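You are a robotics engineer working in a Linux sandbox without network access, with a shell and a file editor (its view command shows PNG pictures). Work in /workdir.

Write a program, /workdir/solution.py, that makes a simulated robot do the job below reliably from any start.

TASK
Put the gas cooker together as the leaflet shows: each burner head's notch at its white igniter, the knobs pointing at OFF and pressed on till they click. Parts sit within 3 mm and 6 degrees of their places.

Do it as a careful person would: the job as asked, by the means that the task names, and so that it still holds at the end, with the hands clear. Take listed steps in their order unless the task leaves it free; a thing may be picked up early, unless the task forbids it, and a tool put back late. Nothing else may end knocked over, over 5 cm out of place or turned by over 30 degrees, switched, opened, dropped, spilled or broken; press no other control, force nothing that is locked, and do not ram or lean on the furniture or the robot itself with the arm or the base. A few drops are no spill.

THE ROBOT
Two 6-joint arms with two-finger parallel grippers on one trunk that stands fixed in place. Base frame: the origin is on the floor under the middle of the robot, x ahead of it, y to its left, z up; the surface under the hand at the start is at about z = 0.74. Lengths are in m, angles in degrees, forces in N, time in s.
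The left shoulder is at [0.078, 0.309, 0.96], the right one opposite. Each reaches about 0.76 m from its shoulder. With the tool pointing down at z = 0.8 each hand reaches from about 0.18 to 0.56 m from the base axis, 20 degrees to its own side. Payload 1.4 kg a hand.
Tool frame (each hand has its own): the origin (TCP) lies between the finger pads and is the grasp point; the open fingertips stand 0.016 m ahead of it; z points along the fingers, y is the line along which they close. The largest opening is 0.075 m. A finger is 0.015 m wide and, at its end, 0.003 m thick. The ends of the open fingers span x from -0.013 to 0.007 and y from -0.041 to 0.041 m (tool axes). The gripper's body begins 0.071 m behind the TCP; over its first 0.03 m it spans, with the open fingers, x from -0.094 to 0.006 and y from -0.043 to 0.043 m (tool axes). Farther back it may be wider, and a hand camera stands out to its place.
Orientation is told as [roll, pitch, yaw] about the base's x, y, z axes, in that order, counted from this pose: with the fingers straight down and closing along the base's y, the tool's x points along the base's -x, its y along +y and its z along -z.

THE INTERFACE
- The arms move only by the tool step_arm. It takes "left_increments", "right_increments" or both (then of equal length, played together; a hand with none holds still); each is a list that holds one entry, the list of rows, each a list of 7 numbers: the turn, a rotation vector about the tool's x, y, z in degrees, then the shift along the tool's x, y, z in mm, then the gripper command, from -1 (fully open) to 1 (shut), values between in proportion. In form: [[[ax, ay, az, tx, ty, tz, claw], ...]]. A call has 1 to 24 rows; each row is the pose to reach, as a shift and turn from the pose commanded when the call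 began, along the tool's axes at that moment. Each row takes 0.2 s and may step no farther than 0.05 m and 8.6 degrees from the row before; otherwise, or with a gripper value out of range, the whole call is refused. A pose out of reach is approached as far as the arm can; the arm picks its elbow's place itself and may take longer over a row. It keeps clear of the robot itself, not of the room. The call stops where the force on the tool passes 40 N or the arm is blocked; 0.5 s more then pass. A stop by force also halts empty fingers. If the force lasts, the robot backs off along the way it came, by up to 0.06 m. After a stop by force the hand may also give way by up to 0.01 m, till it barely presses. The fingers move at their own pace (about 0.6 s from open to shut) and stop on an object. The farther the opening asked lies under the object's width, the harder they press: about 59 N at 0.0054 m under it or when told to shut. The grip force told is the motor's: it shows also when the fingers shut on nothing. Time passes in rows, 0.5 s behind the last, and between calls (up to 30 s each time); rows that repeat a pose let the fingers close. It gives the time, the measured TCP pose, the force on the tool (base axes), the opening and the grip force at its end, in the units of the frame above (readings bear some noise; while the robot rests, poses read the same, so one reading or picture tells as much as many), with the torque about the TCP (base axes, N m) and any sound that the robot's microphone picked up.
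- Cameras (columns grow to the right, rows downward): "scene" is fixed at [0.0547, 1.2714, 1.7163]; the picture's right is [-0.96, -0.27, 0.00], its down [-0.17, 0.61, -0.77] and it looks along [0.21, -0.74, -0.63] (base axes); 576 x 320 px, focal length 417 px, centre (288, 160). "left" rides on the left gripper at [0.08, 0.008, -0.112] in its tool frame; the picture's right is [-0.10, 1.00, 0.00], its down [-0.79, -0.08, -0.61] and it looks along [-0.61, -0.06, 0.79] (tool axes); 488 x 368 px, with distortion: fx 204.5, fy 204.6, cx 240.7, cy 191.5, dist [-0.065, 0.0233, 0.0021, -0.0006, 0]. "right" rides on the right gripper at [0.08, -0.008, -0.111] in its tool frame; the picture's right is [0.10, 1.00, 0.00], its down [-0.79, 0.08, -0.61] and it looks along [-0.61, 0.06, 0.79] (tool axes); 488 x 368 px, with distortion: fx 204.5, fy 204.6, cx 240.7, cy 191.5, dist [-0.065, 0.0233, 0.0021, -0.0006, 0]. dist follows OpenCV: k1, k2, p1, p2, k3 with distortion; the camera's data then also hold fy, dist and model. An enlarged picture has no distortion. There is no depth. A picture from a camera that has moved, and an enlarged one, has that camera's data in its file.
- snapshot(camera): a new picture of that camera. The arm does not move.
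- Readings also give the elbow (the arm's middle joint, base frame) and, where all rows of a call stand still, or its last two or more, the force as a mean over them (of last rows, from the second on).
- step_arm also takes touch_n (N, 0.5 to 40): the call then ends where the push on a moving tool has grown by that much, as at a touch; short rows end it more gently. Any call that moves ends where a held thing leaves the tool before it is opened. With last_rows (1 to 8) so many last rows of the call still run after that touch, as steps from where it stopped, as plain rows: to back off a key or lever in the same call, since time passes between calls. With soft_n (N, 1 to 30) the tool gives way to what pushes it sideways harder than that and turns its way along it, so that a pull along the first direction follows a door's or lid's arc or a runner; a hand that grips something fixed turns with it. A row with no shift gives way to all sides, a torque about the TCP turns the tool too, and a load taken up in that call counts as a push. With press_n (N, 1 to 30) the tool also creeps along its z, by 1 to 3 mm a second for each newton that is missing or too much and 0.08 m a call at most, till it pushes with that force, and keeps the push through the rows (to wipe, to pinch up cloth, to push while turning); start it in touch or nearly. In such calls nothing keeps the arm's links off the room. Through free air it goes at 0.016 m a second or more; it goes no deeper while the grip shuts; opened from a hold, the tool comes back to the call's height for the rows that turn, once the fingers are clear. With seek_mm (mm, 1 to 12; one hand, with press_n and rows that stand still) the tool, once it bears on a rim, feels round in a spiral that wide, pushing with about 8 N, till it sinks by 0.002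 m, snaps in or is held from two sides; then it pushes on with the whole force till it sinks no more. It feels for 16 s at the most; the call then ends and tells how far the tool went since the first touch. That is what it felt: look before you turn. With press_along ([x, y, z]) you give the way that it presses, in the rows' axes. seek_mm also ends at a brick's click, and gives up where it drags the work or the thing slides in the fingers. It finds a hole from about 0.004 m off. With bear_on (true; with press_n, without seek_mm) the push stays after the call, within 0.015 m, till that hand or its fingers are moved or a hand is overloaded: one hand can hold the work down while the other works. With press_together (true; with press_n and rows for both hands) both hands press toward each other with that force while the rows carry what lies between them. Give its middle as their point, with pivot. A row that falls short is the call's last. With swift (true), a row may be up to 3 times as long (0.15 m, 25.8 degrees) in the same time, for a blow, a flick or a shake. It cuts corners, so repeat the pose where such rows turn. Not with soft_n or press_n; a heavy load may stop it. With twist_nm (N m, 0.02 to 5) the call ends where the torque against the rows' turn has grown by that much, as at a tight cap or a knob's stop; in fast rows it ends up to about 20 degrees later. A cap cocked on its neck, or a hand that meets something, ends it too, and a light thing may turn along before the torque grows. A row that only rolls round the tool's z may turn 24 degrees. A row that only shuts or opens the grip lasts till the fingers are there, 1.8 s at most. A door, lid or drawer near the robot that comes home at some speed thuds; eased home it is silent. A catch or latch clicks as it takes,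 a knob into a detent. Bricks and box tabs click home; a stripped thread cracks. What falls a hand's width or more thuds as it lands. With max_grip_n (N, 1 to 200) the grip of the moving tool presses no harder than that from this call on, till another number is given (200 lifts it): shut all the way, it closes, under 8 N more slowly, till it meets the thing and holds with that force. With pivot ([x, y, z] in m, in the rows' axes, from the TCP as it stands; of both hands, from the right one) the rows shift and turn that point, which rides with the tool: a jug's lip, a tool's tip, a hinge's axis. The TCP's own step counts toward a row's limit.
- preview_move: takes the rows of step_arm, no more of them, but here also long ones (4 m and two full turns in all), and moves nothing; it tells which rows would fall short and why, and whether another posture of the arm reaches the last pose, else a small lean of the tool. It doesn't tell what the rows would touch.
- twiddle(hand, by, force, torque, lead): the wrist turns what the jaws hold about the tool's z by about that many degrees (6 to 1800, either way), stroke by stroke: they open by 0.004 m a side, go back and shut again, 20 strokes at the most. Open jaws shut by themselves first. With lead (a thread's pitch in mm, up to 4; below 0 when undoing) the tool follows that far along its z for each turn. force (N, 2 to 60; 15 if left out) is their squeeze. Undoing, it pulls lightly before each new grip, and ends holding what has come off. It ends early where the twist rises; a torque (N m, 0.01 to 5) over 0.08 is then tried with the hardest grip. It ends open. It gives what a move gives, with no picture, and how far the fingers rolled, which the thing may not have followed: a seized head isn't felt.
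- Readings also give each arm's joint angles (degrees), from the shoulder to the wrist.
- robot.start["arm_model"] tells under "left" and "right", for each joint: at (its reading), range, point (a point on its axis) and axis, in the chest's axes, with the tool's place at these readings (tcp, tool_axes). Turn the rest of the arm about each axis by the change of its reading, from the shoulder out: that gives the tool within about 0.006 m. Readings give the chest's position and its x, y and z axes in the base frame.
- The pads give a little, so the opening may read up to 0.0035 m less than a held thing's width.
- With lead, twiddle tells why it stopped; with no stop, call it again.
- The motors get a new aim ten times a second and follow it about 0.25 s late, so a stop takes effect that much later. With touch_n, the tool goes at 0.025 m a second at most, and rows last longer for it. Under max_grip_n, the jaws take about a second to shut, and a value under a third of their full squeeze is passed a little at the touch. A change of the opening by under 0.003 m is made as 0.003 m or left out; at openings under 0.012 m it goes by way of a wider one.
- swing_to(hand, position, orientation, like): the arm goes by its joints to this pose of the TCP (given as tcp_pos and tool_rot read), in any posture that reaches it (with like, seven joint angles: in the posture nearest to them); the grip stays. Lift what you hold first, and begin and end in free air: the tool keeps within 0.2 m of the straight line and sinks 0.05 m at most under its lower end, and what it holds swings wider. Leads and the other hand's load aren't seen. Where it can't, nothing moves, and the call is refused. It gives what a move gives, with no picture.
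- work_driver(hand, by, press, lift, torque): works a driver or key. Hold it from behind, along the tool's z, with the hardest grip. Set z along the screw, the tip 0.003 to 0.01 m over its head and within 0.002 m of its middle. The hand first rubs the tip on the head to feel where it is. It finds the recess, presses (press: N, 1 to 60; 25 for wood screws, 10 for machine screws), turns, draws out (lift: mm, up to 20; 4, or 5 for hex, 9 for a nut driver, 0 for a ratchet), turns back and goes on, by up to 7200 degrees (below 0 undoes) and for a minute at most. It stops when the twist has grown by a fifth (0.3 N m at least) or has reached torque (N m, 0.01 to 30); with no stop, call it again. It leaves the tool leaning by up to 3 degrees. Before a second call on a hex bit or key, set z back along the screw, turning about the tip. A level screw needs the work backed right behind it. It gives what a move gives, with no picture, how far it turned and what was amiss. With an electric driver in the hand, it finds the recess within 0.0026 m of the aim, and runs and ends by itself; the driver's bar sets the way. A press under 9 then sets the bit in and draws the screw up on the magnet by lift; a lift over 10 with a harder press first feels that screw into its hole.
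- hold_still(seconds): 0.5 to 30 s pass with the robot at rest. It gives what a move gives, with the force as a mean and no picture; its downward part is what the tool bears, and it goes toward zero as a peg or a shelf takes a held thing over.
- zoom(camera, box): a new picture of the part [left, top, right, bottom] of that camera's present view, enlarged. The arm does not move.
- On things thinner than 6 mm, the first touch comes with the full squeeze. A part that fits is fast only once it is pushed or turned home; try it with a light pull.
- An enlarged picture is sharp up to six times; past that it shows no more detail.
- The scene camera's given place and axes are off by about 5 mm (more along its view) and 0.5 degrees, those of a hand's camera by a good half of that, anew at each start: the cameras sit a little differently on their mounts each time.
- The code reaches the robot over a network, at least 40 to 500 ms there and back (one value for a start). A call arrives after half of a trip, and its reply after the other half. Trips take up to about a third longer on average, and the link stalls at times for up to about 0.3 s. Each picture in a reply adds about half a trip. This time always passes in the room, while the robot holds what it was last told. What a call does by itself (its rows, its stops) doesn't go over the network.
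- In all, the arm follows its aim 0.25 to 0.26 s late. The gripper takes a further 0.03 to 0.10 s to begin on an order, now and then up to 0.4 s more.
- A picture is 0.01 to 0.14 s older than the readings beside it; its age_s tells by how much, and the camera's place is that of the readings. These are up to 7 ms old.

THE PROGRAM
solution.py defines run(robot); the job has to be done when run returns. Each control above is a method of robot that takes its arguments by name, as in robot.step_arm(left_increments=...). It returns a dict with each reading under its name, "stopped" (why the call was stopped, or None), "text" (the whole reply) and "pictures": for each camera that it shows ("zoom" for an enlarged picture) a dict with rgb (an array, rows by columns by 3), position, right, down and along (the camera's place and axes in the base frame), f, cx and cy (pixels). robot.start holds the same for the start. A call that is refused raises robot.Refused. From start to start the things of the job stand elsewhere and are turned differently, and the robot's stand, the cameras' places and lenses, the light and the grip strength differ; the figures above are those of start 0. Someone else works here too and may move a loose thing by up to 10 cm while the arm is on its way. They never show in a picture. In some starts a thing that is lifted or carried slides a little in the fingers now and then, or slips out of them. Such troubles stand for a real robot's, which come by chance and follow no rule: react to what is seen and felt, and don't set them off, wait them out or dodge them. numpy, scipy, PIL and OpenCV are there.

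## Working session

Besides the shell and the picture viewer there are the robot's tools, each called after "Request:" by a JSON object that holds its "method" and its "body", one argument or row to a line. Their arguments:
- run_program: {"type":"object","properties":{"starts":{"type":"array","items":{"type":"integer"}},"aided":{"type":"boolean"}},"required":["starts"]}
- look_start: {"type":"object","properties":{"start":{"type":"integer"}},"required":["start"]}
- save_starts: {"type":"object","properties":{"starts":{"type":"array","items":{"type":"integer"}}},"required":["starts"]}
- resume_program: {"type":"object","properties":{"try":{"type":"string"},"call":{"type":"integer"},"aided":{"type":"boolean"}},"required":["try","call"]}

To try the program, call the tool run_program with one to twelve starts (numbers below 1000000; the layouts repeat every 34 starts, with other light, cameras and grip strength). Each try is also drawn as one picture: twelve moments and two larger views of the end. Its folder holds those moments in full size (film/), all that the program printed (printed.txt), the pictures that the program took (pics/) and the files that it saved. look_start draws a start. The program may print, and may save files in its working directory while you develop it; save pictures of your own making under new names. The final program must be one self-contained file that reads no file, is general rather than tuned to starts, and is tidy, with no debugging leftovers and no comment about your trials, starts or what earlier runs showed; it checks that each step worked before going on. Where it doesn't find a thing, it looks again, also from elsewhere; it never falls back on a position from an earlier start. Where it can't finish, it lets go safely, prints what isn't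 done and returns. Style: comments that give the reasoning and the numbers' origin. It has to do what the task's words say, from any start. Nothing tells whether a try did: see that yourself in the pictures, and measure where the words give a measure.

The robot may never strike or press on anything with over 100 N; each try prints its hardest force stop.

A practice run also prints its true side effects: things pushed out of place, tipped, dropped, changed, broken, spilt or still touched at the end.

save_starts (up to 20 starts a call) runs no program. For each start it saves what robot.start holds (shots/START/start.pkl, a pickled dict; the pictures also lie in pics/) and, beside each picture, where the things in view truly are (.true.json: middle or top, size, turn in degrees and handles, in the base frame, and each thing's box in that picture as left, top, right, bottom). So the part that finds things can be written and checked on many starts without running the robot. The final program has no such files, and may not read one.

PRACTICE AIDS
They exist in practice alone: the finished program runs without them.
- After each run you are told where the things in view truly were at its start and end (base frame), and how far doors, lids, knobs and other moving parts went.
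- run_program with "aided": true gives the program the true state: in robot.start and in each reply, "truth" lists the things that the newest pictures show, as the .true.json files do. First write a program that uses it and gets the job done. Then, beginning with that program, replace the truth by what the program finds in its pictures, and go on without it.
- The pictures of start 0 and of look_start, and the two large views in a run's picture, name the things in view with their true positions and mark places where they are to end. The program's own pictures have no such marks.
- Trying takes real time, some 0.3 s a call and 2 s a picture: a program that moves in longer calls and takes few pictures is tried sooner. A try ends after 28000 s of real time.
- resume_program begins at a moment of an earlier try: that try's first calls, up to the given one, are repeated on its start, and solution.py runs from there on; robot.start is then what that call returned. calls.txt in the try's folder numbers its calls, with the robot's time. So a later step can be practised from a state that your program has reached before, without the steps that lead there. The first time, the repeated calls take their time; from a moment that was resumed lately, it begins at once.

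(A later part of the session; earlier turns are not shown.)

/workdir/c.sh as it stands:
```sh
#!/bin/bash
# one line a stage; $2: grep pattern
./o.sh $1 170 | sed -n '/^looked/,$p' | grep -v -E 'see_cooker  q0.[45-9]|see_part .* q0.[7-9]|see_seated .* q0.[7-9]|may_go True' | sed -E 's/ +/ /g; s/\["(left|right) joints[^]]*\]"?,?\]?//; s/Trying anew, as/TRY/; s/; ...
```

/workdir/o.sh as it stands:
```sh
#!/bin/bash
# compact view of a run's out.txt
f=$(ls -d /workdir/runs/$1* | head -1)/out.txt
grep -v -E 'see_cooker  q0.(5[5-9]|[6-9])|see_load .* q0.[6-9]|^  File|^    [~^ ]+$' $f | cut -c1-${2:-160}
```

```bash
cd /workdir && cat src/h_eyes.py
```

```text
# ---------------------------------------------------------------- looking

GOOD = 0.45             # share of an outline that has to lie on edges; a wrong match gets about 0.3


def levelled(T):
    return flat(*T[:3, 3], yaw_of(T))


def attitude_scores(view, kind, T, shifts, slack, fallen):
    """How well a part's outline agrees with the picture at each shift from T, for each way that it may lie."""
    outlines = [view.outline([(kind.shape, lying)], T, (), slack + 60 * kind.radius)
                for lying in (kind.attitudes if fallen else [np.eye(4)])]
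    return np.array([view.scores(rows[rows[:, 7] < 1], T, shifts, slack, fallen) for rows in outlines])


class Eyes:
    """Finds things.  Poses come back in the room as the looking arm reckons it, so that its own
    errors drop out of the short move that follows."""

    def __init__(self, robot, world):
        self.robot, self.world = robot, world

    def face(self, arm, target, height=HIGH_UP, swivel=0.0):
        """Bring the target into the part of the picture that the fingers leave free."""
        out, options = target - arm.foot, []
        for aside in np.arange(-40, 41, 10) * DEG:
            heading = math.atan2(out[1], out[0]) + aside
            across = turn_z(heading)[:, 1]
            for lean in np.arange(-16, 60, 4) * DEG:
                R = hand_down(heading + swivel, lean)
                sight, eye = R @ turn_y(-16 * DEG) @ UP, R @ arm.mount[:3, 3]
                distance = (target[2] - height - eye[2]) / sight[2]
                T = pose(R, target - (out @ across) * across - distance * sight - eye)
                q, askew = arm.joints(T, 2 * DEG), abs(out @ across) / distance
                if q is not None and askew < 0.7:
                    options.append((strain(q) + (lean + 0.2) ** 2 + 2 * askew ** 2, T))
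        obstacles = self.world.obstacles()
        for _, T in sorted(options, key=lambda option: option[0]):
            if clearance(carried(T, hand_points(OPEN)), obstacles) > 0.02:
                arm.opening = OPEN
                return travel(self.world, arm, T)
        raise Trouble("no place to look from")

    def set_mount(self, arm):
        """The fingers' outlines tell where the camera really sits; it is given to 3 mm and 0.3 degrees."""
        fingers, told = [(finger_edges(arm.width), np.eye(4))], inverse(arm.mount)
        views = [arm.picture()]
        for side in (-1, 1):
            views.append(arm.picture(carried(arm.tool, [(0, side * arm.width / 2, z) for z in (-0.02, 0.016)]), 0.012))
        doubt = [3 * MM] * 3 + [0.3 * DEG] * 3
        rough = fit(views[:1], fingers, told, told, doubt, (), (12, 10, 8, 6, 4, 3, 2, 2))
        seen = fit(views, fingers, rough.place, told, doubt)
        if seen.quality > 0.6:
            arm.mount = inverse(seen.place)
        return seen.quality > 0.6

    # ------------------------------------------------------------ the cooker

    def scan_for_cooker(self, view, eye, middle, tilt, blockers=()):
        members = self.world.assembly()
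        seen = search([view], members, inverse(eye) @ flat(*middle[:2], HOB), [0.05, 0.05, 0.01, tilt, tilt, 0.1],
                      blockers, 0.25, np.arange(0, 360, 5) * DEG, 10)
        other_way = search([view], members, seen.place @ flat(0, 0, 0, math.pi),
                           [0.02, 0.02, 0.01, tilt, tilt, 0.05], blockers, 0.03)
        return max(seen, other_way, key=lambda s: s.quality)

    def find_cooker(self):
        """The scene camera hints where to look; a hand's camera has to confirm it."""
        world = self.world
        scene = View(self.robot.snapshot(camera="scene")["pictures"]["scene"])
        hint = scene.told @ self.scan_for_cooker(scene, scene.told, (0.5, 0.05), 1 * DEG).place
        for target in [hint[:3, 3]] + [np.array([x, y, HOB]) for x in (0.5, 0.4, 0.62) for y in (0.2, 0, -0.2, 0.4)]:
            arm = world.nearest_arm(target)
            try:
                self.face(arm, target)
            except Trouble:
                continue
            seen = self.scan_for_cooker(arm.picture(), arm.eye, target, 4 * DEG, world.blockers(arm))
            if seen.quality > GOOD:
                world.put_cooker(arm.eye @ seen.place)
                world.learn(arm, seen)
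                return
        raise Stuck("the cooker is not to be seen")

    def see_cooker(self, arm, close_ups=(), but=None):
        """The cooker's pose, told by its own edges and those of the parts that are on it."""
        world = self.world
        views = [arm.picture(), *close_ups]
        prior, angle = inverse(arm.eye) @ world.cooker, world.doubt(arm)
        shift = 2 * MM + angle * np.linalg.norm(prior[:3, 3])
        doubt = [shift] * 3 + [angle] * 3
        loose = [(p.kind.shape, world.where(p)) for p in world.parts if p.held is None and (p.seat is None or p is but)]
        blockers, members = world.blockers(arm, loose), world.assembly(but)
        seen = search(views[:1], members, prior, doubt, blockers, 2.5 * shift, (0, -1.5 * angle, 1.5 * angle), 3)
        if seen.quality < GOOD:
            moved = search(views[:1], members, prior, doubt, blockers, 0.11, np.arange(-30, 31, 3) * DEG, 6)
            if moved.quality > GOOD:
                seen = moved
                if np.linalg.norm(between(prior, seen.place)[:3]) > 4 * shift:
                    world.put_cooker(arm.eye @ seen.place)
            elif seen.quality < 0.35:                   # a grazing view shows less, but it is where it was
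                raise Trouble("the cooker is not seen clearly")
        if close_ups:
            seen = fit(views, members, seen.place, seen.place, doubt, blockers)
        world.learn(arm, seen)
        return arm.eye @ seen.place

    # ------------------------------------------------------------ the parts

    def missing(self):
        return [kind for kind in KINDS if sum(p.kind is kind for p in self.world.parts) < WANTED.count(kind)]

    def look_for_new(self, arm, points, margin=0.0):
        """A picture round the points; once all parts were found, without the edges of the known things."""
        world, angle = self.world, self.world.doubt(arm)
        view = arm.picture(points, margin)
        if world.ground is not None:
            groups = [(world.assembly(), world.cooker)] + [(p.kind.members, p.place) for p in world.loose()]
            sightings = [search([view], members, inverse(arm.eye) @ T, [5 * MM] * 3 + [angle] * 3,
                                world.blockers(arm), 0.01) for members, T in groups]
            for (members, _), seen in zip(groups, sightings):
                if seen.quality > 0.3:
                    view.strike(members, seen.place)
        return view

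    def candidates(self, arm, target, least):
        """Places round the target where the outline of a missing part seems to lie, the likeliest first.

        At first the parts stand on the table; one that has fallen may lie anyhow, also on the cooker."""
        world, fallen = self.world, self.world.ground is not None
        view = self.look_for_new(arm, target + grid(0.12, 0.06))
        back, slack, found = inverse(arm.eye), 3 + fallen, []
        for kind in self.missing():
            for level in (TABLE, HOB + 0.003, HOB + 0.025) if fallen else (TABLE,):
                middle = np.r_[target[:2], level]
                T = back @ pose(position=middle)
                shifts = grid(0.22, slack * np.linalg.norm(T[:3, 3]) / view.focal[0])
                shifts = shifts[view.inside(view.project(carried(T, shifts)))
                                & (world.over_cooker(middle + shifts) == (level > TABLE))]
                for p in () if fallen else world.parts:
                    distance = np.linalg.norm((middle + shifts - p.place[:3, 3])[:, :2], axis=1)
                    shifts = shifts[distance > 0.8 * (p.kind.radius + kind.radius)]
                if not len(shifts):
                    continue
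                scores = attitude_scores(view, kind, T, shifts, slack, fallen).max(0)
                while scores.max() > least:
                    best = shifts[scores.argmax()]
                    found.append((scores.max(), kind, middle + best))
                    scores[np.linalg.norm(shifts - best, axis=1) < kind.radius] = 0
        return sorted(found, key=lambda c: -c[0])

    def identify(self, arm, guess, where):
        """Look closely at a candidate and add the part that it proves to be."""
        world, angle, back = self.world, self.world.doubt(arm), inverse(arm.eye)
        view = self.look_for_new(arm, where + guess.points, 0.025)
        blockers, fallen = world.blockers(arm, world.things()), world.ground is not None
        trials = [(kind, pose(position=where), [0.01, 0.01, 3 * MM, angle, angle, 0.1], 3)
                  for kind in KINDS if 0.6 < kind.radius / guess.radius < 1.7]
        if fallen:
            shifts, T = grid(0.024, 2 * MM), back @ pose(position=where)
            slack = round(2 * MM * view.focal[0] / np.linalg.norm(T[:3, 3]))
            scores = attitude_scores(view, guess, T, shifts, max(slack, 3), True)
            trials += [(guess, shifted(guess.attitudes[k], where + shifts[scores[k].argmax()]),
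                        [8 * MM] * 3 + [10 * DEG] * 3, 1) for k in np.argsort(-scores.max(1))[:10]]
        sightings = [(kind, locate(view, kind, back @ T, doubt, blockers, 0.006 * tries, 0, tries))
                     for kind, T, doubt, tries in trials]
        # A plain outline also fits a richer one, so the length of what matches decides.
        kind, seen = max(sightings, key=lambda s: s[1].length * (s[1].quality - 0.5) * (s[1].weakest > 0.25))
        # A tumbled part shows its edges less well, but a match that is mostly hidden proves little.
        shown = seen.length / max(1, view.outline(kind.members, seen.place)[:, 6].sum())
        proven = seen.quality * shown ** 0.5 > 0.55 if fallen else seen.quality > 0.63
        if proven and seen.weakest > 0.25 and kind in self.missing():
            part = Part(kind, arm.eye @ seen.place)
            self.settle(arm, part, seen)
            world.parts.append(part)
            world.widen(carried(part.place, kind.points))

    def survey(self, near):
        """Look over the table and the cooker, beginning `near` a point, till no part is missing."""
        world = self.world
        targets = [np.array([x, y, TABLE]) for x in (0.28, 0.48, 0.68) for y in (-0.25, 0.03, 0.31, 0.59)]
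        if world.ground is None:
            targets.sort(key=lambda t: np.linalg.norm(t - near) + world.over_cooker(t))
        else:
            targets = sorted([near, *targets], key=lambda t: np.linalg.norm((t - near)[:2]))
            targets = [np.array([*t[:2], HOB if world.over_cooker(t) else TABLE]) for t in targets]
        for swivel, shift, least in ((0, 0, 0.13), (0.4, (0.07, 0.1, 0), 0.08), (-0.4, (-0.07, -0.1, 0), 0.08)):
            for target in targets:
                arm, tried = world.nearest_arm(target + shift), []
                try:
                    self.face(arm, target + shift, swivel=swivel)
                except Trouble:
                    continue
                known = len(world.parts)
                for _, kind, where in self.candidates(arm, target + shift, least):
                    taken = [(p.place[:3, 3], 0.8 * (p.kind.radius + kind.radius)) for p in world.parts[known:]]
                    taken += [(at, 0.02) for other, at in tried if 0.6 < kind.radius / other.radius < 1.7]
                    if len(tried) < 10 and kind in self.missing() and not (swivel == 0 and world.misleads(where)) and all(
                            np.linalg.norm(where - at) > room for at, room in taken):
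                        tried.append((kind, where))
                        self.identify(arm, kind, where)
                if not self.missing():
                    return
        raise Stuck("these parts are not to be seen: " + ", ".join(kind.name for kind in self.missing()))

    def settle(self, arm, part, seen):
        """Note a loose part's place.  One that lies flat on the table also corrects the arm's errors."""
        T = arm.eye @ seen.place
        part.place = T
        if tilt_of(T) < 5 * DEG and abs(T[2, 3] - TABLE) < 0.012:
            self.world.learn(arm, seen, flat(*T[:2, 3], TABLE, yaw_of(T)))
            T = levelled(arm.eye @ seen.place)
            part.place = flat(*T[:2, 3], TABLE, yaw_of(T))
        return T

    def see_part(self, arm, part, reach):
        """The pose of a loose part that lies within `reach` of where it is expected; else None."""
        world, kind, angle = self.world, part.kind, self.world.doubt(arm)
        view = arm.picture(carried(part.place, kind.points), reach)
        standing = part.place[2, 3] == TABLE
        doubt = [reach, reach, 2.5 * MM, angle, angle, 0.1] if standing else [6 * MM] * 3 + [4 * DEG] * 3
        seen = locate(view, kind, inverse(arm.eye) @ part.place, doubt,
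                      world.blockers(arm, world.things(but=[part])), reach, 0.15)
        if seen.quality < 0.5 or (standing and seen.key_missed):
            return None
        return self.settle(arm, part, seen)

    def see_load(self, arm):
        """Measure how the part sits in the fingers; gives the picture."""
        world, part = self.world, arm.load
        view = arm.picture(carried(arm.tool @ part.held, part.kind.points), 0.012)
        posts = [thing for thing in world.things() if thing[0] is SUPPORT.shape]
        seen = locate(view, part.kind, inverse(arm.mount) @ part.held, [3 * MM] * 3 + [5 * DEG] * 3,
                      world.blockers(arm, posts)[:-1], 0.008)
        if seen.quality < GOOD:
            raise Trouble(f"the {part.kind.name} is not seen in the fingers")
        part.held = arm.mount @ seen.place
        return view

    def see_seated(self, arm, part):
        """Where a part that should be on its seat is, in the cooker's frame; None if it is not near there."""
        world, kind = self.world, part.kind
        view = arm.picture(carried(world.where(part), kind.points), 0.012)
        cooker = inverse(arm.eye) @ self.see_cooker(arm, [view], but=part)
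        others = [(shape, cooker @ T, -0.3 * MM) for shape, T in world.assembly(but=part)]
        seen = locate(view, kind, cooker @ part.seat, [3 * MM, 3 * MM, 4 * MM] + [7 * DEG] * 3,
                      world.blockers(arm) + others, 0.008)
        if seen.quality < GOOD or (kind.folds and seen.keyed < 0.3):
            return None
        # Distance is told by size alone, to some 3 mm; within that the part is taken to be at its seat's height.
        found = inverse(cooker) @ seen.place
        sight = cooker[:3, :3].T @ seen.place[:3, 3] / np.linalg.norm(seen.place[:3, 3])
        return shifted(found, sight * np.clip((kind.seated - found[2, 3]) / sight[2], -3 * MM, 3 * MM))
```

```bash
cd /workdir && cat src/i_job.py
```

```text
# ---------------------------------------------------------------- the job

@contextmanager
def shunning(arm, T):
    """If the work at this tool pose goes wrong, the next plan avoids it.  A slip says nothing against it."""
    try:
        yield
    except Trouble as trouble:
        if "left the tool" not in str(trouble):
            arm.shunned.append(T)
        raise


class Fitting:
    """Steers the part in the fingers onto its seat, with a look after each move."""

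    def __init__(self, eyes, arm, seat):
        self.eyes, self.arm, self.seat, self.kind = eyes, arm, seat, arm.load.kind
        self.shift = 0.0                                # of the aim, along the line of sight
        self.look()

    def look(self):
        """Measure the seat's pose, and how far the part is beside it, over it and turned from it."""
        eyes, arm = self.eyes, self.arm
        ahead = turn_z(math.atan2(arm.eye[1, 2], arm.eye[0, 2]))[:, 0]
        self.home = shifted(eyes.see_cooker(arm, [eyes.see_load(arm)]) @ self.seat, self.shift * ahead)
        miss = between(self.home, arm.tool @ arm.load.held)
        self.aside, self.height, self.twist = np.linalg.norm(miss[:2]), miss[2], abs(miss[5]) * bool(self.kind.folds)

    def goal(self, height):
        return self.arm.load_to(raised(self.home, height))

    def lower_to(self, *heights, speed=0.025, free=False):
        self.arm.move(*map(self.goal, heights), speed=speed, free=free)
        self.look()

    def attempt(self, shift):
        """Line the part up just over its seat, bring it in and push it home; False if it stays on the rim."""
        arm, kind, entry = self.arm, self.kind, self.kind.entry
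        if shift != self.shift:
            self.shift = shift
            self.look()
        for _ in range(3):
            if self.aside < kind.slack and self.height > entry + 0.5 * MM:
                break
            self.lower_to(entry + 0.004, speed=0.04, free=self.height > entry + 2 * MM)
        self.lower_to(entry - 0.005)
        if self.height > entry - 2 * MM:
            arm.rub(self.goal(min(self.height, entry)), 2.8 * MM)
            self.look()
        for _ in range(2):
            if arm.latched or self.height > entry - MM or (self.height < 2.5 * MM and self.twist < 1.5 * DEG):
                break
            arm.press(4 if kind.rim else 1.5, self.goal(-2 * MM))   # a wide part would tip in the fingers
            self.look()
        down = self.height < max(3.2 * MM, entry / 2)
        if kind is not KNOB:
            return down
        for force in (16, 24, 30, 34):                  # such fits take 5 to 25 N, and the joints keep back some
            if down and self.twist < 3 * DEG and not arm.latched:
                arm.press(force, self.goal(0))
                if not arm.latched:
                    self.look()
        return arm.latched


class Job:
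    def __init__(self, robot):
        self.world = World(robot)
        self.eyes = Eyes(robot, self.world)

    def look_round(self):
        """Calibrate both hands on their fingers and on the cooker, and find all parts."""
        world, eyes = self.world, self.eyes
        mounted = {}
        for arm in world.arms:
            rest(world, arm)
            mounted[arm] = eyes.set_mount(arm)
        eyes.find_cooker()
        middle = world.cooker[:3, 3]
        for arm in sorted(world.arms, key=lambda a: a is not world.nearest_arm(middle)):
            for swivel, height in ((0, HIGH_UP), (0.5, HIGH_UP - 0.05), (-0.5, HIGH_UP - 0.05)):
                with suppress(Trouble):                 # not every view is within both arms' reach
                    eyes.face(arm, middle, height, swivel)
                    mounted[arm] = mounted[arm] or eyes.set_mount(arm)
                    eyes.see_cooker(arm)
        eyes.survey(arm.tool[:3, 3] * (0.5, 1, 1))
        world.note_ground()

    # ------------------------------------------------------------ taking and leaving

    def over(self, arm, T):
        """The pose some way over T from which the wide open hand sees what is under it."""
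        points, obstacles = hand_points(OPEN), self.world.obstacles()
        options = [arm.tool_at(arm.joints_near(raised(T, height))) for height in np.arange(0.04, 0.15, 0.01)]
        return max(options, key=lambda P: min(0.012, clearance(carried(P, points), obstacles)))

    def pick(self, part, arm, grasp):
        """Take the part; False if it is no longer where the plan had it."""
        world, eyes, kind = self.world, self.eyes, part.kind
        planned = part.place
        arm.opening = OPEN
        travel(world, arm, self.over(arm, grasp.tool(planned @ grasp.swing, kind.way_off(grasp))))
        for closer in (False, True):
            place = eyes.see_part(arm, part, 0.008 if closer else 0.02)
            if place is None:
                world.lose(part)
                return False
            if grasp.back is None and place[:3, 2] @ planned[:3, 2] > math.cos(10 * DEG):
                # The hand keeps its attitude over a tumbled part, as it has little room there.
                place = shifted(planned, carried(place - planned, kind.rim * UP))
            change = between(planned, place)
            if np.linalg.norm(change[:3]) > 0.02 or np.linalg.norm(change[3:]) > 10 * DEG:
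                return False
            place = place @ grasp.swing
            T, poised = grasp.tool(place), grasp.tool(place, kind.way_off(grasp))
            if not closer:
                arm.set_fingers(grasp.opening)
                if BODY.gaps(carried(T, hand_points(OPEN))).min() < 0.035 and not arm.may_go(poised, T):
                    raise Trouble("the robot's body is in the way")
                arm.move(raised(poised, 0.015), poised)
        for _ in range(3):                              # the joints stick and slip by a millimetre or two
            arm.move(T, speed=0.04, free=False)
            if np.linalg.norm(between(T, arm.tool)[:3]) < 2 * MM:
                break
        if np.linalg.norm(between(T, arm.tool)[:3]) > 6 * MM:   # shutting the fingers now would lever at things
            world.shaken = True
            arm.move(poised, speed=0.04, free=False)
            raise Trouble(f"something keeps the hand from the {kind.name}")
        part.held, part.grasp = inverse(arm.tool) @ place, grasp
        arm.hold(part)
        arm.set_fingers(0)
        if abs(arm.width - grasp.span) > 3.5 * MM or arm.width < MM:
            self.let_go(arm)
            raise Trouble(f"the fingers missed the {kind.name}")
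        arm.move(raised(arm.tool, 0.015), speed=0.05)
        with suppress(Trouble):                         # it is measured again before it is put anywhere
            eyes.see_load(arm)
        return True

    def let_go(self, arm):
        """Open the fingers and draw them off the part."""
        part, grasp = arm.load, arm.load.grasp
        part.place, part.held = arm.tool @ part.held, None
        arm.hold(None)
        arm.set_fingers(grasp.opening)
        T = grasp.tool(arm.tool @ inverse(grasp.place), part.kind.way_off(grasp))
        arm.move(arm.tool_at(arm.joints_near(T)), speed=0.06, free=False)

    def put_down(self, arm, spot=None):
        """Set the part down on the table, at this pose or else where it comes handy."""
        world, part = self.world, arm.load
        if spot is None:
            spots = free_spots(world, part, arm, [arm])[:3] + [part.place[:3, 3]] * int(part.place[2, 3] == TABLE)
            grasp = Grasp(inverse(part.held), part.grasp.back, 0, part.grasp.span, part.grasp.opening)
            _, spot = landing(world, arm, part, grasp, spots)
            if spot is None:
                raise Trouble(f"there is no place to put the {part.kind.name} down")
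        travel(world, arm, raised(spot, 0.02) @ inverse(part.held))
        with suppress(Trouble):                         # the table needs no exact aim
            self.eyes.see_load(arm)
        arm.move(arm.load_to(raised(spot, -3 * MM)), speed=0.04, free=False)
        self.let_go(arm)
        part.place = spot
        if tilt_of(spot) > DEG:                         # it topples from there
            world.lose(part)

    def recover(self, arm):
        """After a mishap: put down what the fingers still hold, or note that it has fallen."""
        part = arm.load
        if part is None:
            return
        arm.set_fingers(0)
        if arm.width > MM:
            return self.put_down(arm)
        part.place, part.held = arm.tool @ part.held, None
        arm.hold(None)
        self.world.lose(part)

    # ------------------------------------------------------------ putting on

    def put_on(self, arm, seat):
        """Steer the part in the fingers onto its seat and let go of it there."""
        world, part = self.world, arm.load
        travel(world, arm, raised(world.cooker @ seat, part.kind.hover) @ inverse(part.held))
        world.shaken, shaken = True, world.shaken       # a fitting that fails may well have moved something
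        fitting = Fitting(self.eyes, arm, seat)
        fitting.lower_to(part.kind.hover - 0.008, part.kind.entry + 0.006, speed=0.06, free=True)
        # The camera is least sure along its line of sight, so later attempts aim a little nearer and farther.
        if not any(fitting.attempt(shift * MM) for shift in (0, 0, 1.3, -1.3, 0, 2.2, -2.2)):
            raise Trouble(f"the {part.kind.name} does not go on")
        part.home, part.seat, world.shaken = seat, seat, shaken
        self.let_go(arm)
        arm.follow([arm.joints_near(self.over(arm, raised(arm.tool, -0.015)))])
        arm.set_fingers(OPEN)

    def is_home(self, part, found):
        """Judge a sighting of a part that should be on its seat, and note it if it is good."""
        if found is None:
            return False
        miss = between(part.home, found)
        # The task allows 3 mm and 6 degrees; the rest is left for the measurement's error.  Beyond
        # that, a round part that lies level is in its recess, which leaves it less than 2 mm of play.
        if np.linalg.norm(miss[:3]) > 3.2 * MM or tilt_of(found) > 2.5 * DEG or abs(miss[5]) > 4.2 * DEG:
            return False
        part.seat = part.home @ flat(*miss[:2] * 0.7, 0, miss[5])
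        return True

    def examine(self, part, found=None):
        """Look at a part from up to three sides, till it is seen to be home; else note that it is not."""
        world, place = self.world, self.world.where(part)[:3, 3]
        arm, looks = world.nearest_arm(place), 0
        for swivel in (0, 0.5, -0.5):
            with suppress(Trouble):                     # not every view is within reach
                self.eyes.face(arm, place, HOB + 0.11, swivel)
                seen, looks = self.eyes.see_seated(arm, part), looks + 1
                if self.is_home(part, seen):
                    return True
                found = found if seen is None else seen
        if found is not None or (looks and not world.over(part)):
            world.unseat(part, found)
        return False

    def check(self, arm, part):
        """See that the part just put on has stayed there."""
        found = None
        with suppress(Trouble):
            found = self.eyes.see_seated(arm, part)
        if self.is_home(part, found):
            return
        if part.kind is KNOB and arm.latched:           # it holds too fast to be turned or drawn off
            print("A knob has clicked on, but it is not seen to point at OFF.")
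        elif not self.examine(part, found):
            raise Trouble(f"the {part.kind.name} is not seen on its seat")

    def inspect(self):
        """Look once more at the parts that can be seen, which a hand or a falling part may have touched."""
        world = self.world
        for part in sorted(world.parts, key=lambda p: (KINDS.index(p.kind), world.where(p)[1, 3]), reverse=True):
            if part.seat is not None and part.kind is not KNOB:
                if part.kind is TRAY or all(p.kind is SUPPORT for p in world.over(part)):
                    self.examine(part)
        world.shaken = False

    def hunt(self):
        """Find the parts that were lost.  One that was let fall over its seat may have dropped right in."""
        world, near = self.world, self.world.losses[-1]
        for kind, seat in self.open_seats():
            gap = np.linalg.norm(((world.cooker @ seat)[:3, 3] - near)[:2])
            if kind in self.eyes.missing() and kind is not KNOB and gap < 0.04:
                part = Part(kind, None)
                part.home = part.seat = seat
                world.parts.append(part)
                self.examine(part)
                break
        if self.eyes.missing():
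            self.eyes.survey(near)

    # ------------------------------------------------------------ the whole

    def open_seats(self):
        """The seats that are still empty, in the leaflet's order, and within a step from left to right."""
        world, seats = self.world, []
        for step in STEPS:
            jobs = [(kind, flat(x * MM, y * MM, kind.seated, kind.yaw)) for kind, (x, y) in step]
            seats += sorted(jobs, key=lambda job: -(world.cooker @ job[1])[1, 3])
        return [(kind, seat) for kind, seat in seats if not any(
            p.kind is kind and p.seat is not None and np.linalg.norm((p.seat - seat)[:3, 3]) < 0.01 for p in world.parts)]

    def carry(self, part, seat):
        """Bring the part one stage nearer to its seat or, without one, off the cooker."""
        world = self.world
        plan = make_plan(world, part, seat)
        arm, grasp = plan.arm, plan.grasp
        if arm is None:
            world.lose(part)                            # it may have been misjudged
            failure = Stuck if world.losses_at(world.losses[-1]) > 3 else Trouble
            raise failure(f"neither hand can get at the {part.kind.name}")
        with shunning(arm, grasp.tool(part.place @ grasp.swing)):
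            if not self.pick(part, arm, grasp):
                return
        if plan.seat is None:
            return self.put_down(arm, plan.spot)
        with shunning(arm, grasp.tool(world.cooker @ plan.seat)):
            self.put_on(arm, plan.seat)
            self.check(arm, part)
        for arm in world.arms:
            arm.shunned.clear()

    def advance(self):
        """Do what is next; False when nothing is left to do."""
        world = self.world
        for arm in world.arms:
            self.recover(arm)
        if self.eyes.missing():
            self.hunt()
        strays = [p for p in world.loose() if world.over_cooker(p.place[:3, 3])]
        if strays:
            self.carry(max(strays, key=lambda p: carried(p.place, p.kind.points)[:, 2].max()), None)
        elif world.shaken or not self.open_seats():
            self.inspect()
        else:
            kind, seat = self.open_seats()[0]
            # The left one of two like parts goes to the left seat, which is served first.
            self.carry(max((p for p in world.loose() if p.kind is kind), key=lambda p: p.place[1, 3]), seat)
            return True
        return bool(self.open_seats())

    def assemble(self):
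        fewest, tries = len(WANTED), 0
        while tries < 16:                               # a tumbled part takes up to six stages to its seat
            try:
                if not self.advance():
                    return
            except Trouble as trouble:
                print(f"Trying anew, as {trouble}.")
            left = len(self.open_seats())
            fewest, tries = min(fewest, left), 0 if left < fewest else tries + 1
        raise Stuck("a step fails again and again")

    def finish(self):
        """Leave nothing in the fingers, and the hands clear."""
        for arm in self.world.arms:
            with suppress(Trouble):
                self.recover(arm)
            if arm.load:
                with suppress(Trouble):                 # as a last resort, straight down till it touches
                    arm.send([arm.joints_near(raised(arm.tool, -k * 0.01))
                              for k in range(1, int((arm.tool[2, 3] - TABLE) / 0.01))], touch_n=10)
                with suppress(Trouble):
                    self.let_go(arm)
            with suppress(Trouble):
                rest(self.world, arm)


def run(robot):
    job = Job(robot)
    try:
        job.look_round()
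        job.assemble()
    except (Stuck, Trouble) as trouble:
        print(f"Stopped, as {trouble}.")
    job.finish()
    left = [kind.name for kind, _ in job.open_seats()]
    print("Not put on: " + ", ".join(left) if left else "The cooker is put together.")
```

```bash
cd /workdir && cat harness.py | head -220; cat tmp/t5.py; cat tmp/t6.py; cat tmp/sub.py
```

```text
"""Dev-only: logs every fit with an overlay picture."""
import sys,pickle,time,inspect,os
sys.path[:0]=['/workdir','/workdir/tmp']
import main
from main import *
np.set_printoptions(precision=2,suppress=True,linewidth=200)
NAMES={'burner tray':TRAY,'large burner head':LARGE_HEAD,'small burner head':SMALL_HEAD,'brass flame ring':RING,'large burner cap':LARGE_CAP,'small burner cap':SMALL_CAP,'pan support':SUPPORT,'control knob':KNOB}
LOG=[];N=[0];LAST=[None]
def v6(x): return '[%.1f %.1f %.1f|%.1f %.1f %.1f]'%(*(x[:3]/MM),*(x[3:]/DEG))
_init=View.__init__
def init(self,p): _init(self,p);self.pic={k:v for k,v in p.items()}
View.__init__=init
def overlay(view,members,T,blockers,name):
    im=cv2.resize(np.ascontiguousarray(view.pic['rgb'][...,::-1]),None,fx=1,fy=1)
    rows=view.outline(members,T,blockers,6)
    if len(rows):
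        _,px,nm,_=view.across(rows,T);o,s=view.edges(px,nm,2)
        for p,oo,ss in zip(px,o,s): im[int(p[1]+.5),int(p[0]+.5)]=(0,255,0) if ss>.25 and abs(oo)<1 else (0,0,255)
    cv2.putText(im,name,(3,12),0,.45,(0,255,255),1)
    os.makedirs('ov',exist_ok=True);cv2.imwrite('ov/%s.png'%name.split()[0],im)
depth=[0]
def wrap(fn,name):
    def f(*a,**k):
        depth[0]+=1
        try: s=fn(*a,**k)
        finally: depth[0]-=1
        if depth[0]==0:
            b=inspect.signature(fn).bind(*a,**k);b.apply_defaults();A=b.arguments
            views=A.get('views') or [A['view']];members=A.get('members') or A['kind'].members
            who=sys._getframe(1).f_code.co_name;N[0]+=1
            tag='%03d_%s %s q%.2f k%.2f'%(N[0],who,A['kind'].name if 'kind' in A else '',s.quality,s.keyed)
            if not (who=='see_cooker' and name=='search' and s.quality>.55) and who not in QUIET: print('    ',tag,v6(between(A['prior'],s.place)))
            overlay(views[-1],members,s.place,A['blockers'],tag)
            LOG.append(dict(n=N[0],who=who,kind=A['kind'].name if 'kind' in A else None,pics=[v.pic for v in views],place=s.place,prior=A['prior'],members=members,blockers=A['blockers'],quality=s.quality,keyed=s.keyed,cov=s.covariance,doubt=A['doubt'],
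               arms=[dict(q=a.q.copy(),play=a.play,mount=a.mount,eye=a.eye,width=a.width) for a in LAST[0].arms] if LAST[0] else None,cooker=LAST[0].cooker))
        return s
    return f
QUIET=set()
for n in('fit','search','locate'): setattr(main,n,wrap(getattr(main,n),n))
_w=World.__init__
def winit(self,robot): _w(self,robot);LAST[0]=self
World.__init__=winit
_note=Arm.note
def note(self,reply):
    _note(self,reply)
    t=reply.get('text','')
    extra=[l for l in t.split('\n') if l and not l.startswith(('time:','left_','right_','chest'))]
    if hasattr(self,'lens') and (reply.get('stopped') or 'out of reach' in t or 'leant' in t or any(w in t.lower() for w in('click','thud','crack','sound','heard'))): print('    !!',reply.get('time'),reply.get('stopped'),[e[:200] for e in extra])
Arm.note=note
_send=Arm.send
def send(self,aims,**k):
    r=_send(self,aims,**k);lag=(aims[-1]-self.q)/DEG
    if np.abs(lag).max()>2.2 and not k: print('    lag',lag,'q',self.q/DEG,[l[:300] for l in self.reply['text'].split('\n') if l and not l.startswith(('time:','left_','right_','chest'))])
    return r
Arm.send=send
MOVES=[]
_follow=Arm.follow
def follow(self,path,speed=.15,free=True,push=0.0):
    q0=self.q.copy() ;lag=self.lag.copy();_follow(self,path,speed,free,push)
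    MOVES.append(dict(arm=self.name,q0=q0,path=np.array(path),aim=self.aim,q=self.q.copy(),play=self.play,lag=lag,free=free,load=self.load.kind.name if self.load else None,speed=speed,n=N[0]))
Arm.follow=follow
def truth_parts(world,robot):
    T=robot.start['truth']
    world.parts=[Part(NAMES[t['name']],flat(*t['centre'][:2],TABLE,t['yaw']*DEG+NAMES[t['name']].yaw)) for t in T if t['name'] in NAMES]
    world.note_ground()
def compare(world,robot):
    T=[t for t in robot.start.get('truth',[]) if t['name'] in NAMES]
    o=[]
    for p in world.parts:
        c=[t for t in T if NAMES[t['name']] is p.kind]
        if c:
            t=min(c,key=lambda t:np.linalg.norm(p.place[:2,3]-t['centre'][:2]));d=(p.place[:2,3]-t['centre'][:2])/MM
            o.append('%s %.0f,%.0f'%(p.kind.name,*d)+(' %.0f'%(((yaw_of(p.place)-p.kind.yaw)/DEG-t['yaw']+180/p.kind.folds)%(360/p.kind.folds)-180/p.kind.folds) if p.kind.folds else ''))
    print('SURVEY',len(world.parts),'; '.join(o))
CASES=[];TRUTH=[None];PIC=[None]
def freeze(world):
    return dict(state=world.state.copy(),cov=world.covariance.copy(),sides=list(world.sides),ground=world.ground,parts=[(q.kind.name,q.place,q.seat,q.held,q.home) for q in world.parts],
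        arms=[dict(q=a.q.copy(),play=a.play,mount=a.mount,width=a.width,opening=a.opening) for a in world.arms])
def true_of(kinds):
    return ['%s %s t%.0f'%(NAMES[t['name']].name,t['centre'],t.get('tilt',-1)) for t in TRUTH[0] or [] if NAMES.get(t['name']) in kinds]
_pic=Arm.picture
def pic(self,*a,**k):
    v=_pic(self,*a,**k);PIC[0]=v.pic;return v
Arm.picture=pic
_cand=Eyes.candidates
def cand(self,arm,target,least):
    fr=freeze(self.world);t0=time.process_time();r=_cand(self,arm,target,least)
    if self.world.ground is not None:
        CASES.append(dict(what='cand',world=fr,arm=arm.name,args=(target,least),pic=PIC[0],truth=TRUTH[0],n=N[0]))
        print('  tile',arm.name,target,' '.join('%s:%.2f@%.2f,%.2f,%.2f'%(c[1].name.replace(' ','_'),c[0],*c[2]) for c in r[:4]),len(r),'cpu %.0f'%(time.process_time()-t0),'TRUE',true_of(self.missing()))
    return r
Eyes.candidates=cand
_id=Eyes.identify
def ident(self,arm,guess,where):
    n=len(LOG);m=len(self.world.parts);fr=freeze(self.world);_id(self,arm,guess,where);new=self.world.parts[-1] if len(self.world.parts)>m else None
    if self.world.ground is not None:
        CASES.append(dict(what='id',world=fr,arm=arm.name,args=(guess.name,where),pic=PIC[0],truth=TRUTH[0],n=n+1))
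        ls=sorted([l for l in LOG[n:] if l['kind']],key=lambda l:-l['quality'])[:3]
        print('    id',guess.name,where,' '.join('%d %s:%.2f/%.2f/t%.0f'%(l['n'],l['kind'].replace(' ','_'),l['quality'],l['keyed'],tilt_of(arm.eye@l['place'])/DEG) for l in ls),'->',
              '%s %s tilt %.0f'%(new.kind.name,carried(new.place,new.kind.height/2*UP).round(3).tolist(),tilt_of(new.place)/DEG) if new else None)
Eyes.identify=ident
QUIET.update({'set_mount','scan_for_cooker','identify','<dictcomp>','<listcomp>','look_for_new'})
U=np.array([MM]*3+[DEG]*3);SEAT=[None];PLANS=[]
def around(cls,name,before=None,after=None):
    fn=getattr(cls,name)
    def f(*a,**k):
        if before: before(*a,**k)
        r=fn(*a,**k)
        if after: after(r,*a,**k)
        return r
    setattr(cls,name,f)
def now(): return max(a.reply['time'] for a in LAST[0].arms)
def plan_after(p,w,part,seat):
    PLANS.append(dict(world=freeze(w),part=w.parts.index(part),seat=seat));pickle.dump(PLANS,open('plans.pkl','wb'))
    if p.arm is None: return print(part.kind.name,'NO PLAN')
    print(part.kind.name,p.arm.name,'cost %.1f lean %.0f span %.0f swing %.0f'%(p.cost,math.acos(-p.grasp.tool(part.place)[2,2])/DEG,p.grasp.span/MM,yaw_of(p.grasp.swing)/DEG),'from',part.place[:3,3].round(3).tolist(),'tilt %.0f'%(tilt_of(part.place)/DEG),'via %s'%p.spot[:2,3] if p.spot is not None else 'ASIDE' if p.seat is None else '','t=%.0f'%now())
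around(main,'make_plan',after=plan_after)
def pick_after(r,job,part,arm,g):
    print('   held',v6(between(inverse(g.place),part.held)),'width %.1f'%(arm.width/MM)) if r else print('   NOT THERE')
around(Job,'pick',after=pick_after)
around(Arm,'hold',before=lambda a,p: p and print('   at',v6(between(p.grasp.place,inverse(p.held)))))
around(Arm,'may_go',after=lambda r,*a: print('   may_go',r))
around(Job,'put_on',before=lambda j,a,s: SEAT.__setitem__(0,s))
around(Arm,'hold',before=lambda a,p: p is None and print('   release',a.load.kind.name,a.load.place[:3,3].round(3).tolist(),'tilt %.0f'%(tilt_of(a.load.place)/DEG),'lean %.0f'%(math.acos(-a.tool[2,2])/DEG)) if p is None and (a.load.seat is None) else None)
around(Job,'put_down',before=lambda j,a,s=None: SEAT.__setitem__(0,None))
around(Job,'inspect',before=lambda j: print('INSPECT t=%.0f'%now()))
DROP=dict(p=0.0);DROPPED=set();RNG=[None]
_travel=main.travel
def travel(world,arm,goal):
    # practice only: let the part go on the way, to get parts that lie anyhow
    part=arm.load
    if part and SEAT[0] is not None and sys._getframe(1).f_code.co_name=='put_on':
        key=(part.kind.name,round(SEAT[0][0,3],2));rng=RNG[0]
        if key not in DROPPED:
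            DROPPED.add(key)
            if rng.random()<DROP['p']*(1 if part.kind.rim else .6):
                rest(world,world.other(arm));way=find_way(world,arm,goal)
                arm.follow(way[:max(2,int(len(way)*rng.choice([.15,.25,.5,.8,.95])))],.15)
                if part.kind.rim and rng.random()<DROP.get('tilt',.6):
                    with suppress(Trouble):
                        T=raised(arm.tool,.02);lean=math.asin(T[2,0]);a=(rng.uniform(35,75)*DEG)*(-1 if lean<-.3 else 1 if lean>.2 else rng.choice([-1,1]))
                        for k in (1,.7,.4):
                            G=T@pose(turn_y(k*a))
                            if arm.joints(G) is not None and clearance(carried(G,hand_points(OPEN)),world.obstacles()+[(TABLE_TOP,np.eye(4))])>.01:
                                arm.follow([arm.joints(T),arm.joints(G)],.15);break
                print('   TEST DROP',(arm.tool@part.held)[:3,3].round(3).tolist(),'tilt %.0f'%(tilt_of(arm.tool@part.held)/DEG))
                arm.set_fingers(OPEN);arm.follow(arm.line(arm.tool,raised(arm.tool,.01)))
                raise Trouble('test: the held thing left the tool')
    _travel(world,arm,goal)
main.travel=travel
class Spy:
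    def __init__(self,r): self._r=r
    def __getattr__(self,k):
        v=getattr(self._r,k)
        if k not in('zoom','snapshot'): return v
        def f(**a):
            r=v(**a);TRUTH[0]=r.get('truth');return r
        return f
def miss(r,e,arm,*a,**k):
    if arm.load and SEAT[0] is not None: print('   miss',v6(between(r@SEAT[0],arm.tool@arm.load.held)))
around(Eyes,'see_cooker',after=miss)
around(Eyes,'see_seated',after=lambda r,e,a,p: print('   SEATED',p.kind.name,None if r is None else v6(between(p.seat,r))))
around(Arm,'press',before=lambda a,f,g: print('   press',f))
around(Arm,'rub',before=lambda *a: print('   rub'))
around(Job,'look_round',after=lambda r,j: (compare(j.world,j.eyes.robot),print('looked t=%.0f'%now())))
def logged(body):
    def run(robot):
        out=open('out.txt','w',buffering=1);old=sys.stdout;sys.stdout=out;t0=time.time()
        RNG[0]=np.random.default_rng(int(abs(sum(robot.start['left_joint angles']))*1000)+DROP.get('seed',0))
        try: body(Spy(robot))
        except BaseException:
            import traceback;traceback.print_exc(file=out);print('EXC',traceback.format_exc()[-300:],file=old)
        finally:
            print('real %.0fs'%(time.time()-t0));sys.stdout=old;print(*[l[:110] for l in open('out.txt').read().split('\n') if re.match(r'Trying anew, as (?!test)|Stopped|Not put|The cooker|real',l)][-6:],sep='\n');pickle.dump(LOG,open('log.pkl','wb'));pickle.dump(MOVES,open('moves.pkl','wb'));pickle.dump(CASES,open('cases.pkl','wb'))
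    return run
import sys;sys.path[:0]=['/workdir','/workdir/tmp']
from plan import *
np.set_printoptions(precision=3,suppress=True,linewidth=200)
def state(s,name,nth=0):
    r=Rb();r.start=pickle.load(open(f'shots/{s}/start.pkl','rb'));w=World(r);fill(w,things(s))
    for step in STEPS:
        for kind,at in sorted(step,key=lambda j:-carried(w.cooker,[j[1][0]*MM,0,0])[1]):
            p=max([p for p in w.parts if p.kind is kind and p.seat is None],key=lambda p:p.place[1,3])
            seat=flat(at[0]*MM,at[1]*MM,kind.seated,kind.yaw)
            if kind.name==name:
                if nth==0: return w,p,seat
                nth-=1
            p.seat=seat
def show(w,part,seat):
    p=make_plan(w,part,seat);T=p.grasp.tool(part.place@p.grasp.swing);H=hand_points(p.grasp.opening)
    print(part.kind.name,part.place[:3,3],'cost',p.cost,p.arm.name,'q',p.arm.joints(T)/DEG,'heading',yaw_of(T@pose(FLIP))/DEG,'z',T[:3,2],'x',T[:3,0],'cooker',w.state[18:])
    pts=carried(T,H)
    for s,b in w.obstacles(but=[part]):
        g=s.gaps(carried(b,pts))
        if g.min()<.02: print('   ',[k.name for k in KINDS if k.shape is s] or ['COOKER' if s is COOKER else 'BODY' if s is BODY else 'LEAFLET' if s is LEAFLET else 'WALL'],inverse(b)[:3,3],'gap %.1f'%(g.min()/MM),H[g.argmin()]/MM)
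if __name__=='__main__':
    for s,n,k in ((3,'large head',0),(12,'flame ring',0),(12,'knob',0),(23,'knob',0),(23,'knob',1),(10,'knob',1),(11,'knob',0),(11,'knob',1),(13,'pan support',0)):
        print(s,end=' ');show(*state(s,n,k))
from t5 import *
w,part,seat=state(12,'flame ring')
obs=w.obstacles(but=[part])
for name,depth,opening,aside in (('now',7.5,70,0),('tight',10,64,0),('wall',10,32,19.3),('wall',10,32,-19.3)):
    res=[]
    for arm in w.arms:
        for lean in range(-32,49,4):
            for Z in TURNS:
                T=part.place@Z@shifted(pinch(lean),np.array([0,aside,depth])*MM)
                if arm.joints(T,2*DEG) is None: continue
                H=hand_points(opening*MM)
                g=min(clearance(carried(raised(T,h),H),obs) for h in (0,.015,.03))
                res.append((round(g/MM,1),arm.name,lean,round(yaw_of(T@pose(FLIP))/DEG)))
    print(name,sorted(res,reverse=True)[:6])
def sub(f,a,b):
    f='/workdir/src/'+f if '/' not in f else f
    s=open(f).read(); assert s.count(a)==1,(f,a,s.count(a)); open(f,'w').write(s.replace(a,b))
def between_(f,a,b,new):
    """replace from the start of a up to (not including) b"""
    f='/workdir/src/'+f if '/' not in f else f
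    s=open(f).read(); assert s.count(a)==1,(f,a,s.count(a)); i=s.index(a); j=s.index(b,i+1) if b else len(s); open(f,'w').write(s[:i]+new+s[j:])
```

```bash
cd /workdir && ./c.sh 031_start44 . 200 | head -60; ls runs/031_start44 | head -30
```

```text
looked t=85
tray left cost 0.9 lean 42 span 4 from [0.248, 0.508, 0.74] t=85 at [1.0 -0.5 -0.1|-0.1 0.2 0.2] held [1.5 0.3 -0.6|0.3 -0.6 0.0] width 3.7 [-0.7 -3.8 44.9|-0.3 0.4 0.5] [0.3 -0.3 10.3|-0.4 0.0 0.2] [
tray right cost 0.4 lean 42 span 4 from [0.284, -0.272, 0.74] t=115 at [-0.7 -0.3 -0.9|0.1 -0.1 0.0] held [-1.0 0.1 -0.6|-0.5 -0.6 -0.1] width 4.1 [0.1 4.3 43.3|1.4 -0.1 -0.5] [2.8 0.3 11.7|0.3 -0.2 0
large head left cost 8.4 lean 34 span 57 from [0.237, -0.078, 0.74] via [0.34 0.53] t=155 at [0.3 -1.3 1.0|0.1 0.1 -0.2] 106_see_load large head q0.55 k0.58 [-1.1 -0.9 -0.2|-0.8 -0.6 -0.0] held [-0.2 
large head left cost 0.1 lean 0 span 57 from [0.34, 0.53, 0.74] t=194 at [-1.0 1.3 -0.3|-0.2 0.1 -0.0] held [0.1 0.3 -0.7|1.0 -0.5 -0.1] width 56.8 [-1.0 1.3 42.0|0.2 0.2 0.9] [-0.2 -0.5 19.2|0.1 -0.2
small head left cost 2.6 lean 12 span 45 from [0.208, 0.36, 0.74] via [0.28 0.51] t=232 at [0.8 -0.5 1.0|-0.0 0.6 -0.1] held [0.9 0.6 0.8|-0.2 0.0 -0.2] width 44.6 release small head [0.279, 0.508, 0.
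small head left cost 0.3 lean 12 span 45 from [0.28, 0.51, 0.74] t=256 at [1.1 0.3 -0.2|-0.1 0.3 0.0] held [0.5 1.0 0.7|0.6 0.3 0.0] width 44.6 [-2.1 -2.4 32.4|-0.5 1.0 -0.1] 136_see_load small head q
INSPECT t=315 SEATED large head [0.0 0.2 0.0|0.2 -0.2 0.2] SEATED tray [0.0 0.0 0.0|-0.2 -0.0 -0.0] SEATED tray [-0.1 0.1 0.0|-0.5 -0.2 -0.0]
small head left cost 0.3 lean 12 span 45 from [0.28, 0.51, 0.74] t=324 at [0.1 -0.4 0.6|-0.2 0.2 -0.1] held [-0.1 0.4 1.0|0.9 0.4 0.2] width 44.6 168_see_load small head q0.51 k0.12 [0.0 -0.1 -0.0|-0.
flame ring left cost 4.9 lean 6 span 18 from [0.228, 0.031, 0.74] t=365 at [0.3 -1.3 -0.6|0.3 0.2 -0.1] held [0.1 -0.2 -0.1|-0.6 0.2 -0.0] width 17.9 [-1.8 -0.6 34.6|-0.9 0.5 -0.4] [-0.5 2.1 12.9|0.3 
large cap left cost 3.6 lean 25 span 58 from [0.224, 0.253, 0.74] t=396 lag [-0.92 3.46 -0.41 -4.15 -0.71 -0.95] q [ 16.2 22.5 145.6 26.4 21.8 -49.1] lag [-1.12 3.36 0.69 -4.05 -1.85 -1.25] q [ 16.4 2
INSPECT t=409 SEATED flame ring [0.2 -0.1 0.0|-0.2 0.0 0.0] SEATED small head [-0.1 0.0 0.0|0.1 -0.2 -0.0] SEATED tray [0.2 -0.0 0.0|-0.3 -0.1 -0.0] SEATED tray [0.1 0.0 0.0|-0.4 -0.4 -0.0]
large cap left cost 6.4 lean 25 span 58 from [0.223, 0.249, 0.74] t=425 lag [-1.05 3.61 -0.1 -3.72 -1.37 -1.02] q [ 16.2 22.3 146. 25.7 21.9 -49.1] lag [-1.15 3.51 0.5 -3.82 -1.89 -1.02] q [ 16.3 22.4
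INSPECT t=441 SEATED flame ring [0.1 -0.0 0.0|-0.2 0.1 -0.0] SEATED small head [-0.1 0.1 0.0|0.2 -0.2 -0.1] SEATED tray [0.2 -0.0 0.0|-0.3 -0.1 -0.0] SEATED tray [0.0 0.2 0.0|-0.2 -0.3 -0.0]
large cap left cost 9.3 lean 25 span 58 from [0.222, 0.248, 0.74] t=455 lag [-0.62 3.74 -0.2 -4.77 -0.85 -1.25] q [ 15.7 22.2 145.4 26.8 20.8 -49.1] lag [-0.92 3.54 0.68 -4.67 -1.45 -1.55] q [ 16. 22.
INSPECT t=471 SEATED flame ring [0.1 -0.0 0.0|-0.3 0.0 0.0] SEATED small head [0.6 0.6 0.0|0.2 -0.1 -6.3] SEATED small head [0.6 0.7 0.0|0.4 -0.0 -6.2] 242_see_seated small head q0.66 k0.88 [0.7 0.6 -
small head left cost 0.2 lean 12 span 45 from [0.462, 0.0, 0.81] ASIDE t=495 249_see_part small head q0.69 k0.84 [0.6 -0.5 0.3|-0.2 -0.1 0.2] 250_see_part small head q0.54 k0.35 [-0.1 1.7 1.7|0.4 -0.1
small head left cost 0.3 lean 12 span 45 from [0.3, 0.51, 0.74] t=519 at [0.7 0.4 0.9|0.1 0.2 -0.1] held [0.3 1.2 1.4|0.7 0.7 -0.2] width 44.9 256_see_load small head q0.56 k0.27 [0.0 -0.0 -0.0|-0.1 -
INSPECT t=566 SEATED flame ring [0.1 -0.1 0.0|-0.2 0.1 -0.0] SEATED tray [0.1 -0.0 0.0|-0.3 -0.1 -0.0] SEATED tray [0.1 0.1 0.0|-0.4 -0.3 -0.0]
small head left cost 0.3 lean 12 span 45 from [0.26, 0.55, 0.74] t=577 at [0.1 0.5 -0.2|0.0 0.0 -0.1] held [-0.7 -0.1 -0.3|0.8 0.9 -0.3] width 44.6 [1.5 1.3 49.8|1.4 -0.4 0.1] [1.5 0.4 19.6|0.1 -0.3 -
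large cap left cost 3.6 lean 25 span 58 from [0.224, 0.248, 0.74] t=622 lag [-0.9 3.42 0.31 -3.41 -0.72 -0.99] q [ 16. 22.2 146. 25.6 21.3 -49.3] lag [-0.9 3.42 0.31 -3.41 -1.46 -1.09] q [ 16. 22.2 14
INSPECT t=638 SEATED flame ring [0.1 -0.1 0.0|-0.2 0.1 0.0] SEATED small head [-0.1 -0.1 0.0|0.2 -0.2 -0.1] SEATED tray [0.2 -0.0 0.0|-0.3 -0.1 -0.0] SEATED tray [0.1 -0.0 0.0|-0.3 -0.4 -0.0]
large cap left cost 6.4 lean 25 span 58 from [0.223, 0.248, 0.74] t=654 lag [-1.24 3.44 0.39 -3.78 -1.18 -1.12] q [ 16.6 22.7 145.7 26. 22.3 -48.9] lag [-1.34 3.34 0.39 -3.88 -2.35 -1.22] q [ 16.7 22.
INSPECT t=670 SEATED flame ring [0.1 -0.0 0.0|-0.2 0.1 -0.0] SEATED small head [-0.0 -0.0 0.0|0.2 -0.2 -0.0] SEATED tray [0.2 -0.0 0.0|-0.3 -0.0 -0.0] SEATED tray [0.1 0.1 0.0|-0.2 -0.4 -0.0]
large cap left cost 9.4 lean 25 span 58 from [0.223, 0.249, 0.74] t=686 lag [-0.75 3.33 0.46 -3.49 -1.18 -1.37] q [ 16.2 19.9 145.3 28.7 21.7 -48.5] !! 699.0 stopped in row 4 (left hand): the force on
large cap left cost 12.5 lean 25 span 58 from [0.223, 0.249, 0.74] t=699 lag [-0.72 3.36 0.75 -4.08 -2.22 -0.85] q [ 17. 20.4 145.2 28.6 22.7 -48.5] 'stops so far: 1, TRY the arm fell short.
Stopped, as a step fails again and again. Not put on: large cap, small cap, pan support, pan support, knob, knob real 1271s
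calls.txt
cases.pkl
film
film.png
log.pkl
moves.pkl
out.txt
ov
pics
plans.pkl
printed.txt
solution.py
```

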